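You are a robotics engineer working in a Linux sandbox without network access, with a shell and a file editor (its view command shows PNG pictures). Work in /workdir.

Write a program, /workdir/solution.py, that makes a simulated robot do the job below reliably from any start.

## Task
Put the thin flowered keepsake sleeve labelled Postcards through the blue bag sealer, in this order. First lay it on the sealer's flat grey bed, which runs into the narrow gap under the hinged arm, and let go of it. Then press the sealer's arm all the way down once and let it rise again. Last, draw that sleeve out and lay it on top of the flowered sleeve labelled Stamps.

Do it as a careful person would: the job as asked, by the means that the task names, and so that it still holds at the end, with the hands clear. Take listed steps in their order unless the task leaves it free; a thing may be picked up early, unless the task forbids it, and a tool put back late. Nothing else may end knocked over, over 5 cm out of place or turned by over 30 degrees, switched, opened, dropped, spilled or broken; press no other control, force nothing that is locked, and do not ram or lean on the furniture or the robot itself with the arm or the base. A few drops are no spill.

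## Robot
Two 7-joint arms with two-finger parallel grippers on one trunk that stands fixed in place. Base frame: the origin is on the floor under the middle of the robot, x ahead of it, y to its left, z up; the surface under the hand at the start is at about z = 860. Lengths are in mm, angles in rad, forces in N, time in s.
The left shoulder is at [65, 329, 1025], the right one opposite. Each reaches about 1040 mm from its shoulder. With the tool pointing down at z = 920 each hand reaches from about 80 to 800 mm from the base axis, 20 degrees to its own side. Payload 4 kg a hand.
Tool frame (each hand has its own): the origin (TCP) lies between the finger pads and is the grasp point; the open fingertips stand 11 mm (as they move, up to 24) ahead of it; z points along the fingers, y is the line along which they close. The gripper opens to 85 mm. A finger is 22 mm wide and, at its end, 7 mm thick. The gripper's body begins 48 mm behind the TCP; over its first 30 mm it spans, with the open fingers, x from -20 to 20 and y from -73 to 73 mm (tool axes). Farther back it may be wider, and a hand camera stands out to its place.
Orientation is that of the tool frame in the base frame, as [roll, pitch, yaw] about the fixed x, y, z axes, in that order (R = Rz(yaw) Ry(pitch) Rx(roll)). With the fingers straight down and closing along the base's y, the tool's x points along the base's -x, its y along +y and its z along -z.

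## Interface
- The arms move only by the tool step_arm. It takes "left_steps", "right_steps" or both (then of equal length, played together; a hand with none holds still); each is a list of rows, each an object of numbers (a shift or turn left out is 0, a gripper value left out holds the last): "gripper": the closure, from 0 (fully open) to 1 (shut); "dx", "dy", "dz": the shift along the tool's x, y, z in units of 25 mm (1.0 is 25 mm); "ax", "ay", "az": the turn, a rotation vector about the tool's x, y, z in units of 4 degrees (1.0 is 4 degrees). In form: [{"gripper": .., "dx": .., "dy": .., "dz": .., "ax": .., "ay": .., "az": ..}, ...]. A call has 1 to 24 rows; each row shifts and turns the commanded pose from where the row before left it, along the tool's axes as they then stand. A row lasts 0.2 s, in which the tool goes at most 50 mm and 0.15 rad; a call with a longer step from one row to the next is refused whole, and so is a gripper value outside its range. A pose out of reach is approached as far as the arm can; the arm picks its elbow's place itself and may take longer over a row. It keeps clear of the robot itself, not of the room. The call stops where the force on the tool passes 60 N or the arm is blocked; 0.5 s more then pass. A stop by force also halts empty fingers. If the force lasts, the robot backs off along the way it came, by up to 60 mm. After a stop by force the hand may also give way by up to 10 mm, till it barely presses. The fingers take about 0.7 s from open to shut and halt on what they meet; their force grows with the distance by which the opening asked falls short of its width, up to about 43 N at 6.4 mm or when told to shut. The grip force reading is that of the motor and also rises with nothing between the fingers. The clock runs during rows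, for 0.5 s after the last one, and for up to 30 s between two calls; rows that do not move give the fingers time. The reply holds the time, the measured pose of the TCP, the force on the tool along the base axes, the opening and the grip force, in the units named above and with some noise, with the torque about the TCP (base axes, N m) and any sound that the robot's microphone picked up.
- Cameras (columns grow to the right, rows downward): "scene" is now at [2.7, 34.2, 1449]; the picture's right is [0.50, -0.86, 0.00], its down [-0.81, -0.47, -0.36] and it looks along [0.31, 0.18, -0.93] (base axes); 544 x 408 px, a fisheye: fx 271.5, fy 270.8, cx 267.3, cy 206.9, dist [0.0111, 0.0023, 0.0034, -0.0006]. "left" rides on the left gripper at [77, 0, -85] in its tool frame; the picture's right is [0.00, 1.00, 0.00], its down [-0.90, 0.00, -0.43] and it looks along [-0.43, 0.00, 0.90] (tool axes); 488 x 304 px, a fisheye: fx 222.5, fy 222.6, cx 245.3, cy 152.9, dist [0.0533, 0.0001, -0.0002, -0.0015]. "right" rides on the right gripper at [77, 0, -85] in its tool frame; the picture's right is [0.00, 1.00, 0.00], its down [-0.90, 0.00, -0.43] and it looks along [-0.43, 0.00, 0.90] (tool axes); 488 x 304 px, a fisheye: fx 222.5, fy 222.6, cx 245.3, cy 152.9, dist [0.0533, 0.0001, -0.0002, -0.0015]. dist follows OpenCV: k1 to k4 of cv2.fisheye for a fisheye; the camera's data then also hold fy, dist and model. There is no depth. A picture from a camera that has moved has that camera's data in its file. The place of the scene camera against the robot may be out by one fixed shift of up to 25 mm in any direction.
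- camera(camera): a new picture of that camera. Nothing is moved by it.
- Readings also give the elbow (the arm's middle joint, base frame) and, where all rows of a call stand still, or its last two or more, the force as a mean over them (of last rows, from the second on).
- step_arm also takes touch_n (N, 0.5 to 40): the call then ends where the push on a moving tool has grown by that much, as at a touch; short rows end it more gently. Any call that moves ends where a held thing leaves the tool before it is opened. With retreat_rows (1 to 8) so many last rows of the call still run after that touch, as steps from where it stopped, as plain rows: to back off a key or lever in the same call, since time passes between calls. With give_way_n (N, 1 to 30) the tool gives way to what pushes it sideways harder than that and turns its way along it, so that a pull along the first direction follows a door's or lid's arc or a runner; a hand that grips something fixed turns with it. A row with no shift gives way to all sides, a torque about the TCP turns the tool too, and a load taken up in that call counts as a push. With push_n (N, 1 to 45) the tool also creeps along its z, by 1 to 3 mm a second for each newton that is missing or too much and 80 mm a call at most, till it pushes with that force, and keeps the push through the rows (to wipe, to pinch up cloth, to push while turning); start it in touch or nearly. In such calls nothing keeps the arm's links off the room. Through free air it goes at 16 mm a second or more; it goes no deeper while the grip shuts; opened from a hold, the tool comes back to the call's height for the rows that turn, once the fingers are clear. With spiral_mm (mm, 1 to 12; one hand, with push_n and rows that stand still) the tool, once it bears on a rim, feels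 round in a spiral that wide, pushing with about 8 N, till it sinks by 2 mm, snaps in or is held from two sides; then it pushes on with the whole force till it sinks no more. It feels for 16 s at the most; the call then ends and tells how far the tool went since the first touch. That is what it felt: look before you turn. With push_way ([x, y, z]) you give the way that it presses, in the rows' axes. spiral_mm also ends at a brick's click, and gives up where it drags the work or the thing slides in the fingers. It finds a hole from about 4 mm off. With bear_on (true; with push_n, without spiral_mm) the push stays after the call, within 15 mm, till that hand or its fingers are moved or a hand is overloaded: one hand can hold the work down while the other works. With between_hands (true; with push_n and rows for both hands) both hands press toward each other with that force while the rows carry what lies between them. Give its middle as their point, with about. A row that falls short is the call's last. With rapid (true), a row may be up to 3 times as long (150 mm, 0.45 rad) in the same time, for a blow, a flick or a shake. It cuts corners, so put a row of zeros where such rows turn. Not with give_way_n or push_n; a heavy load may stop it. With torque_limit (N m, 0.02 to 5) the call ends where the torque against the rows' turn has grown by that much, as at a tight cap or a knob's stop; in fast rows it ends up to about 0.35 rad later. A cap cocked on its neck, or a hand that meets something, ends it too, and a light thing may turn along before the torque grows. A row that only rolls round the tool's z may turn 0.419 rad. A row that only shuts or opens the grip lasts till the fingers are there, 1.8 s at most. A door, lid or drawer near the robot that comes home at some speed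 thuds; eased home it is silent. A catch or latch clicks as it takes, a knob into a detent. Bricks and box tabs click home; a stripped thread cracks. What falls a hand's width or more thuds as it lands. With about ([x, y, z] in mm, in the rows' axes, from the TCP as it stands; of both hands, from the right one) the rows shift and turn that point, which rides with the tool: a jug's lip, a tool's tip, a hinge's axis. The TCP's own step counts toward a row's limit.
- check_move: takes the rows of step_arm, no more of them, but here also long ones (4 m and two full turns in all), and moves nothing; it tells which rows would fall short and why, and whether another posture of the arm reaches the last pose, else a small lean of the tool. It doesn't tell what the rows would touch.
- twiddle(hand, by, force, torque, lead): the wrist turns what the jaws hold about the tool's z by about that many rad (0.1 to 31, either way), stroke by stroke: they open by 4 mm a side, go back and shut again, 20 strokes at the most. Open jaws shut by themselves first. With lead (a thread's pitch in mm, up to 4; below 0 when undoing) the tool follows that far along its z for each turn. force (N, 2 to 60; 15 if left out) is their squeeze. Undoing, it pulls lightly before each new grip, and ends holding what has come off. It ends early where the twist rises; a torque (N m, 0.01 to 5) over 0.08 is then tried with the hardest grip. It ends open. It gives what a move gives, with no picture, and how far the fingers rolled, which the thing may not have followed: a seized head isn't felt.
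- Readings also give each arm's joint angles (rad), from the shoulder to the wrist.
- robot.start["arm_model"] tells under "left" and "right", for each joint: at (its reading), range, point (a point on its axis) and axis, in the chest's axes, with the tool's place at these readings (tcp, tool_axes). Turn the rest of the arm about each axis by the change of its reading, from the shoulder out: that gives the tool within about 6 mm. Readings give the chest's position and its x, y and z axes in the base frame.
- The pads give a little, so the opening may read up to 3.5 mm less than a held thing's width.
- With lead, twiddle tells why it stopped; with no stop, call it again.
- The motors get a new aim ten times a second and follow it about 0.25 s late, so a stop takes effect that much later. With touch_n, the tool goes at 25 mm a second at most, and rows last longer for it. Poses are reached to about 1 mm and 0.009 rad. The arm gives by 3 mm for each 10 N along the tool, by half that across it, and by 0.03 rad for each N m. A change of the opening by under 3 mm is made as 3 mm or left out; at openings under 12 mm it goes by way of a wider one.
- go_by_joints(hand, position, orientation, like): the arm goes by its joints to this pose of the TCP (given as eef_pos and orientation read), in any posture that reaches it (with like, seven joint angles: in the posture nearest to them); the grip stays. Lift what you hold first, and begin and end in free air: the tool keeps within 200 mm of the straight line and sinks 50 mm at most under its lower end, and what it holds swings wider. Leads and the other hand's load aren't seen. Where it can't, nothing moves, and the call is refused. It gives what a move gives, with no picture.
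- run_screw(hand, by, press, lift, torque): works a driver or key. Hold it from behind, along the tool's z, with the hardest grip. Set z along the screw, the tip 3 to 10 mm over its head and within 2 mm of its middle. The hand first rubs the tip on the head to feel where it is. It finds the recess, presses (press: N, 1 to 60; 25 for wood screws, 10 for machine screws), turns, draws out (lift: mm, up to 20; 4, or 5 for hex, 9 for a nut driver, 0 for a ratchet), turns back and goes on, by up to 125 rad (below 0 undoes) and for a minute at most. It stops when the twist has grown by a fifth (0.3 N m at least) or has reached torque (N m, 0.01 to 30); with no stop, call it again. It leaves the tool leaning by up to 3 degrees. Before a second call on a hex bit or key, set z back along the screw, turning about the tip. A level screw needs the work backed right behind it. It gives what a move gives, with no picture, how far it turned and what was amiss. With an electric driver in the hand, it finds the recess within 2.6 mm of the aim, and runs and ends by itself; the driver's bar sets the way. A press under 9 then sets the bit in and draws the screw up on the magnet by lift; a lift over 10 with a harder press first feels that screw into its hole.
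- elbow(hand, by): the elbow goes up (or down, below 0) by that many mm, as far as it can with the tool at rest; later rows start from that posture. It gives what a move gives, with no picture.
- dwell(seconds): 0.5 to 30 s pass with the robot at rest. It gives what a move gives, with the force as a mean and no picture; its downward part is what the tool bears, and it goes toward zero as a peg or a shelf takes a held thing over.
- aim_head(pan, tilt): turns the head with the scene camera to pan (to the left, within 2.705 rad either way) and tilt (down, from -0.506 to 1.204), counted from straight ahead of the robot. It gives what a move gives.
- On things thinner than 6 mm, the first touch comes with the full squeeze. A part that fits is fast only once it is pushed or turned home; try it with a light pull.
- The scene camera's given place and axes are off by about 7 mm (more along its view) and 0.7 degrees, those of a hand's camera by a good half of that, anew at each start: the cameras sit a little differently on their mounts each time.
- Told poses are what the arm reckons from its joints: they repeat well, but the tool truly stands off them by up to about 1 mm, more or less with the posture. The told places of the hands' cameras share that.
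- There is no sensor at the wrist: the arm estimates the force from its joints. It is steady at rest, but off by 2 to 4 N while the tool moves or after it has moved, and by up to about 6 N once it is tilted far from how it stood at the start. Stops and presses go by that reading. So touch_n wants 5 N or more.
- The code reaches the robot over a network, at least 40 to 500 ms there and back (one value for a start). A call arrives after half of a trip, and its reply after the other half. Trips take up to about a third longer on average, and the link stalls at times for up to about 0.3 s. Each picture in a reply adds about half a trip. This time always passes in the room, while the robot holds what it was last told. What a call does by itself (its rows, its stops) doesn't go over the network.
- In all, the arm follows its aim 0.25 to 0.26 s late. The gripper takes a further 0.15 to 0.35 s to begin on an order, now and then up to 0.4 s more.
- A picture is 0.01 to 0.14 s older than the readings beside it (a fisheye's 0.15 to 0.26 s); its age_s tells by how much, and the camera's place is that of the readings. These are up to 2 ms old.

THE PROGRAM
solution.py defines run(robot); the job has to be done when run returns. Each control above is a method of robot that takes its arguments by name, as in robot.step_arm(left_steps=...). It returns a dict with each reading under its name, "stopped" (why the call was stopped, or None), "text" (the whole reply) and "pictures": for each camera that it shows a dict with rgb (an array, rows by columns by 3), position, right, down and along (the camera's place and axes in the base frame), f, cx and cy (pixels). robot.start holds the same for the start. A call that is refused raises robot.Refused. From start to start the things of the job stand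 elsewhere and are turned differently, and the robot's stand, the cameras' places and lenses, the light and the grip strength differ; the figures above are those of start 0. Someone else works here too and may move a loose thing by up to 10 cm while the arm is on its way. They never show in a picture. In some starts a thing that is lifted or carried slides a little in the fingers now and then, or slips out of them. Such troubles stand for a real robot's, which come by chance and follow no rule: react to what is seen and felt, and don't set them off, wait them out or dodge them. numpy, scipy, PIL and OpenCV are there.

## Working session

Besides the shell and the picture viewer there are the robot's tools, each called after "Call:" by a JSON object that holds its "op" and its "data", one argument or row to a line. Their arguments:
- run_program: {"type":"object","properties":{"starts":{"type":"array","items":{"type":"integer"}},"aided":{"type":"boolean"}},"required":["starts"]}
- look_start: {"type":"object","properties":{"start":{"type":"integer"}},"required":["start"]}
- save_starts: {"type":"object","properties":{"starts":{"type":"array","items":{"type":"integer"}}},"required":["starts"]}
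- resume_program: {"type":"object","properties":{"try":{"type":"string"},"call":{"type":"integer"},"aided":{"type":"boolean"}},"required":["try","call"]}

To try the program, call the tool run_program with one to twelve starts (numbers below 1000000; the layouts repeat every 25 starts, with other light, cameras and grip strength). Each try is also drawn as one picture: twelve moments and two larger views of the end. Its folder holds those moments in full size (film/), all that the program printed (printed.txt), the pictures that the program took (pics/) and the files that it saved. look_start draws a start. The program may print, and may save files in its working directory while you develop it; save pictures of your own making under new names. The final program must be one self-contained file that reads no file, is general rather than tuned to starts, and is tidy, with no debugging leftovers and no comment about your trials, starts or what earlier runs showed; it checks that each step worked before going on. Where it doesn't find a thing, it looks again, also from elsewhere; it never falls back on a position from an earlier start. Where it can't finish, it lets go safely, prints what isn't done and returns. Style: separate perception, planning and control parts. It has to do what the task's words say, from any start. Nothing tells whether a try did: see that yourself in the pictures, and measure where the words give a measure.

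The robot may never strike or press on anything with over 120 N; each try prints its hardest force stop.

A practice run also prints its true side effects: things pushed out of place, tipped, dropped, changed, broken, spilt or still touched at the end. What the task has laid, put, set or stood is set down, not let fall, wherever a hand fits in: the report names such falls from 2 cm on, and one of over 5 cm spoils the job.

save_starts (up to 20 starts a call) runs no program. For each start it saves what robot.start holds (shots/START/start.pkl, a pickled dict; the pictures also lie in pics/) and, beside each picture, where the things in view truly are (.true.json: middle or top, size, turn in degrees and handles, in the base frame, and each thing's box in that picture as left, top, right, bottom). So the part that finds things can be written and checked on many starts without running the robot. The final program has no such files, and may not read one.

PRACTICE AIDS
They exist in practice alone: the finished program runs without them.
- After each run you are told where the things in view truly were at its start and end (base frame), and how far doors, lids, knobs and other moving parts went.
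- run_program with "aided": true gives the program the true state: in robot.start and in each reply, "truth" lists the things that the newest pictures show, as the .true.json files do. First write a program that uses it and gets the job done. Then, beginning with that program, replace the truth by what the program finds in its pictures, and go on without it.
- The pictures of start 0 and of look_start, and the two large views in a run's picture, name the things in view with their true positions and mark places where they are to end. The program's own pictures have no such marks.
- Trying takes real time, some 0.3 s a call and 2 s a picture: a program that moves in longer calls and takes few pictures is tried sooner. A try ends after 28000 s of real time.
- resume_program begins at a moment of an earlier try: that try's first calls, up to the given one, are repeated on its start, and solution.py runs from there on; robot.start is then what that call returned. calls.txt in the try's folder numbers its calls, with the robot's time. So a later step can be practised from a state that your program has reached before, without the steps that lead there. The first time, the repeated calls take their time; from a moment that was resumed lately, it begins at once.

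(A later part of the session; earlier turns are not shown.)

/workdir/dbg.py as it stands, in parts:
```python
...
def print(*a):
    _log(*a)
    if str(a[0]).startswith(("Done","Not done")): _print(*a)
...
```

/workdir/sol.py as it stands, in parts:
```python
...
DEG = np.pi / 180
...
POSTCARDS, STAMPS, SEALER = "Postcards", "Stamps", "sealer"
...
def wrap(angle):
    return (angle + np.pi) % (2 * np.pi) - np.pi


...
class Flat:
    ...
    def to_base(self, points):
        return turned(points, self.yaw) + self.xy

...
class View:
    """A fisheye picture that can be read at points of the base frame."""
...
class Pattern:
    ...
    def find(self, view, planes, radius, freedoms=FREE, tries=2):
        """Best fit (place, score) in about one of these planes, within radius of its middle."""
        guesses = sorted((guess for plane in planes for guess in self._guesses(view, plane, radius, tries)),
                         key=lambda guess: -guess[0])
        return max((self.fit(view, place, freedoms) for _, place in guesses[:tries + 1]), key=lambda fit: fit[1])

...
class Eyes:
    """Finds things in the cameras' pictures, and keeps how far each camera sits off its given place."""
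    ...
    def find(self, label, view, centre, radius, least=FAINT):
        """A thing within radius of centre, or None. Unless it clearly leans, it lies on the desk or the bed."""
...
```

View /workdir/runs/043_start12223/film.png

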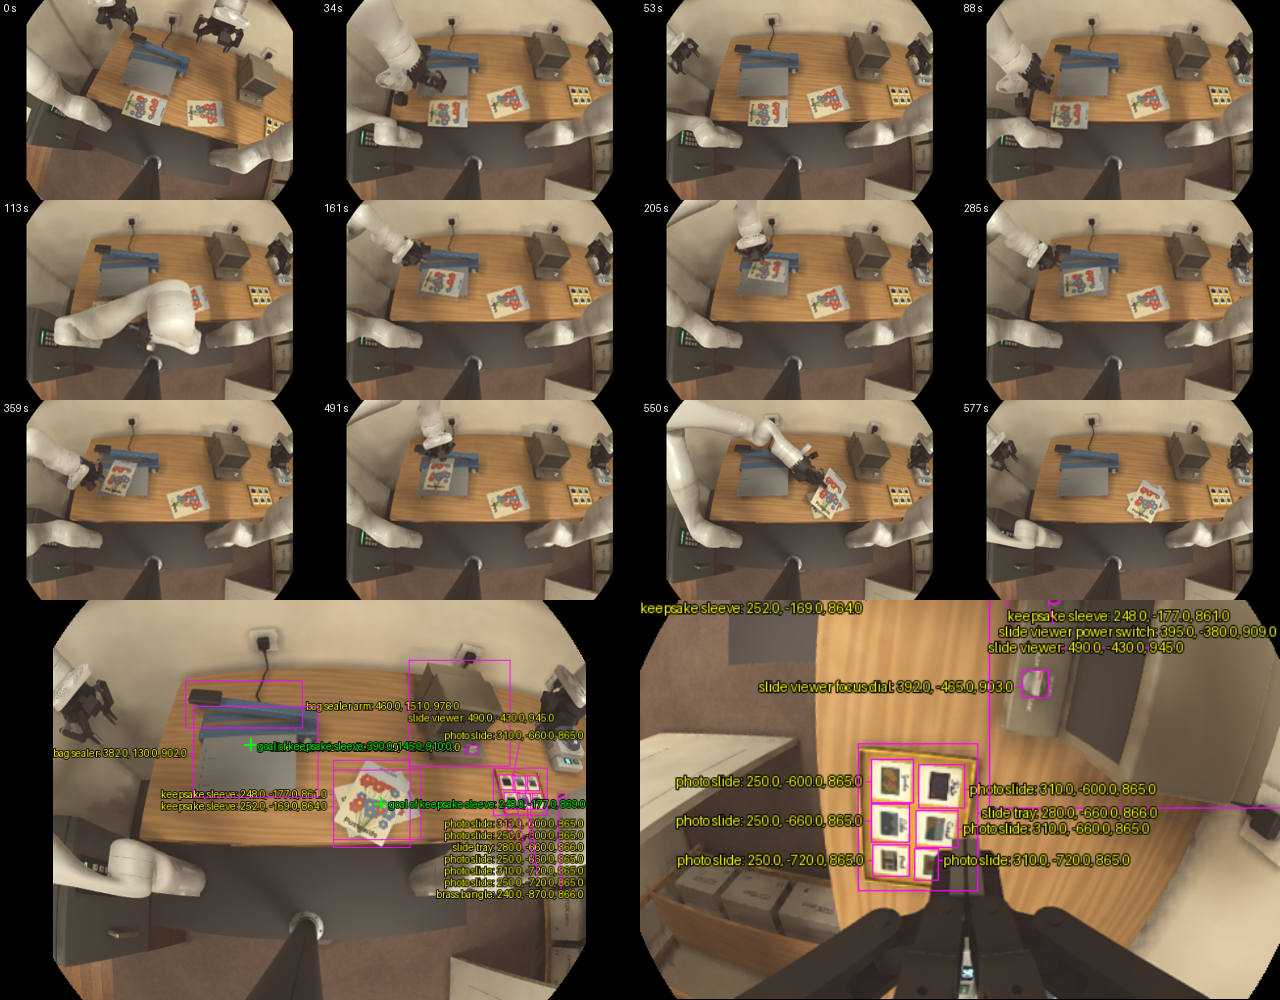

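```bash
cd /workdir; cat > t_press.py <<'E'
from sol import *
import json,glob
def load(p):
    j=json.load(open(p[:-4]+'.json'));d={k:(np.array(v) if isinstance(v,list) else v) for k,v in j.items()}
    d['rgb']=cv2.imread(p)[...,::-1].copy();return d
S={99:(510,195),1100:(510,195),2303:(460,95),3404:(510,145),4505:(460,145),5609:(460,195),6710:(510,145),7815:(560,145),8916:(510,145),10019:(510,145),11122:(460,145),12223:(460,145)}
E=Eyes(None);tiles=[]
for s,strip in S.items():
    d=f'runs/043_start{s}';C=[l.split()[3] for l in open(d+'/calls.txt') if l.strip()]
    press=[i for i,c in enumerate(C) if c=='dwell' and C[i+1]!='camera']
    P=[p for p in sorted(glob.glob(d+'/pics/*.png')) if '/000_' not in p]
    assert len(P)==C.count('camera'),(len(P),C.count('camera'))
    n=C[:press[0]].count('camera');o=f'{s} presses {len(press)}'
    for name,p in (('before',P[n-1]),('after',P[n+1])):
        v=View(load(p));pl=E.find(POSTCARDS,v,np.array(strip)-[70,0],130)
        o+=f' | {name}: open end {pl.to_base([95,0])[0]-strip[0]:+.0f} past strip, y {pl.xy[1]-strip[1]:+.0f}, yaw {wrap(pl.yaw)/DEG:.0f}, z {pl.z:.0f}'
    tiles.append(cv2.resize(cv2.imread(P[n+1]),(366,228)));print(o)
cv2.imwrite('v/press12.png',np.vstack([np.hstack(tiles[i:i+4]) for i in (0,4,8)]))
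E
python t_press.py; md5sum solution.py sol.py
```

```text
99 presses 1 | before: open end +17 past strip, y +15, yaw -0, z 913 | after: open end +16 past strip, y +15, yaw -0, z 913
1100 presses 1 | before: open end +23 past strip, y +19, yaw 2, z 913 | after: open end +22 past strip, y +18, yaw 2, z 913
2303 presses 1 | before: open end +19 past strip, y +23, yaw -5, z 913 | after: open end +18 past strip, y +23, yaw -5, z 913
3404 presses 1 | before: open end +21 past strip, y +25, yaw 5, z 913 | after: open end +20 past strip, y +24, yaw 5, z 913
4505 presses 1 | before: open end +22 past strip, y +23, yaw -4, z 913 | after: open end +21 past strip, y +21, yaw -4, z 913
5609 presses 1 | before: open end +24 past strip, y +19, yaw -2, z 913 | after: open end +24 past strip, y +18, yaw -2, z 913
6710 presses 1 | before: open end +22 past strip, y +22, yaw -4, z 913 | after: open end +27 past strip, y +23, yaw -4, z 913
7815 presses 1 | before: open end +22 past strip, y +22, yaw 4, z 913 | after: open end +21 past strip, y +21, yaw 4, z 913
8916 presses 1 | before: open end +21 past strip, y +20, yaw -5, z 913 | after: open end +21 past strip, y +20, yaw -5, z 913
10019 presses 1 | before: open end +16 past strip, y +14, yaw 3, z 913 | after: open end +16 past strip, y +15, yaw 3, z 913
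11122 presses 1 | before: open end +19 past strip, y +20, yaw -3, z 913 | after: open end +18 past strip, y +19, yaw -3, z 913
12223 presses 1 | before: open end +12 past strip, y +24, yaw -5, z 913 | after: open end +10 past strip, y +24, yaw -5, z 913
3369f364e1c6366b3e73ba4859242ec0  solution.py
3369f364e1c6366b3e73ba4859242ec0  sol.py
```

View /workdir/v/press12.png

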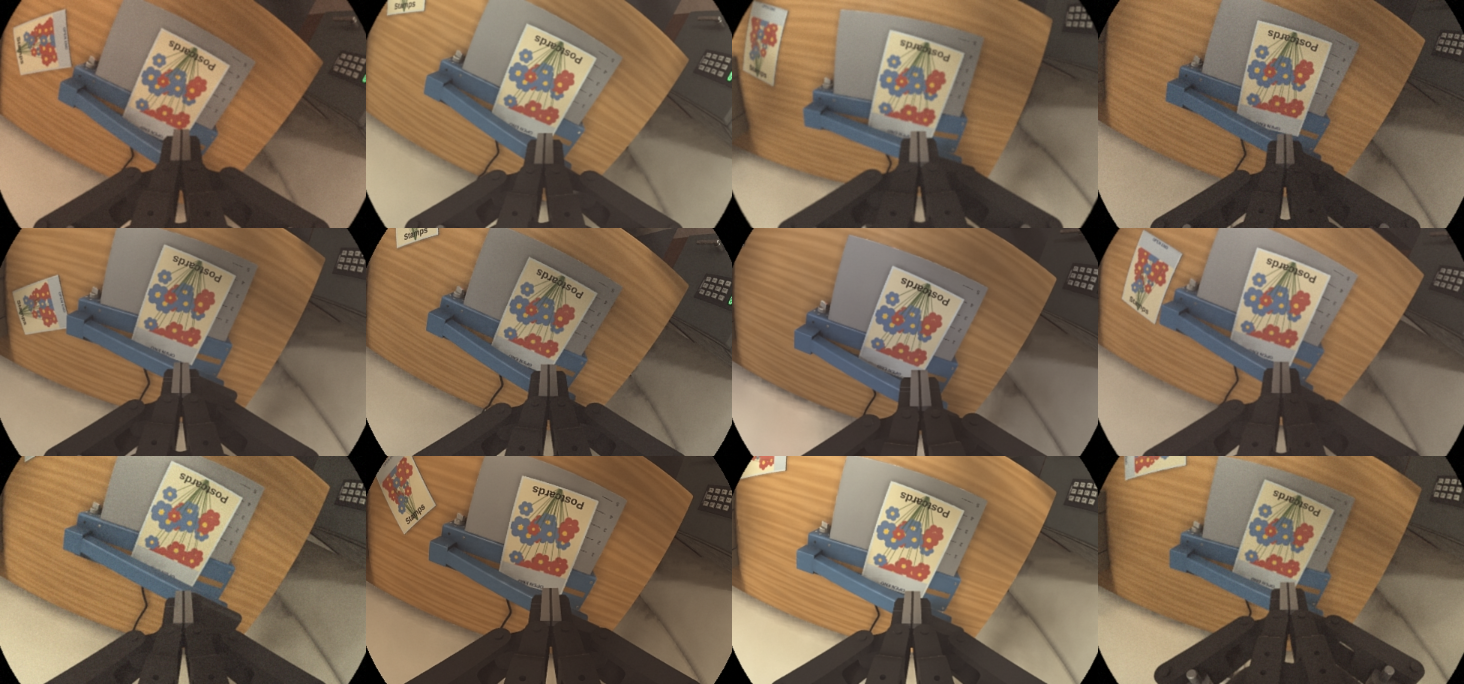

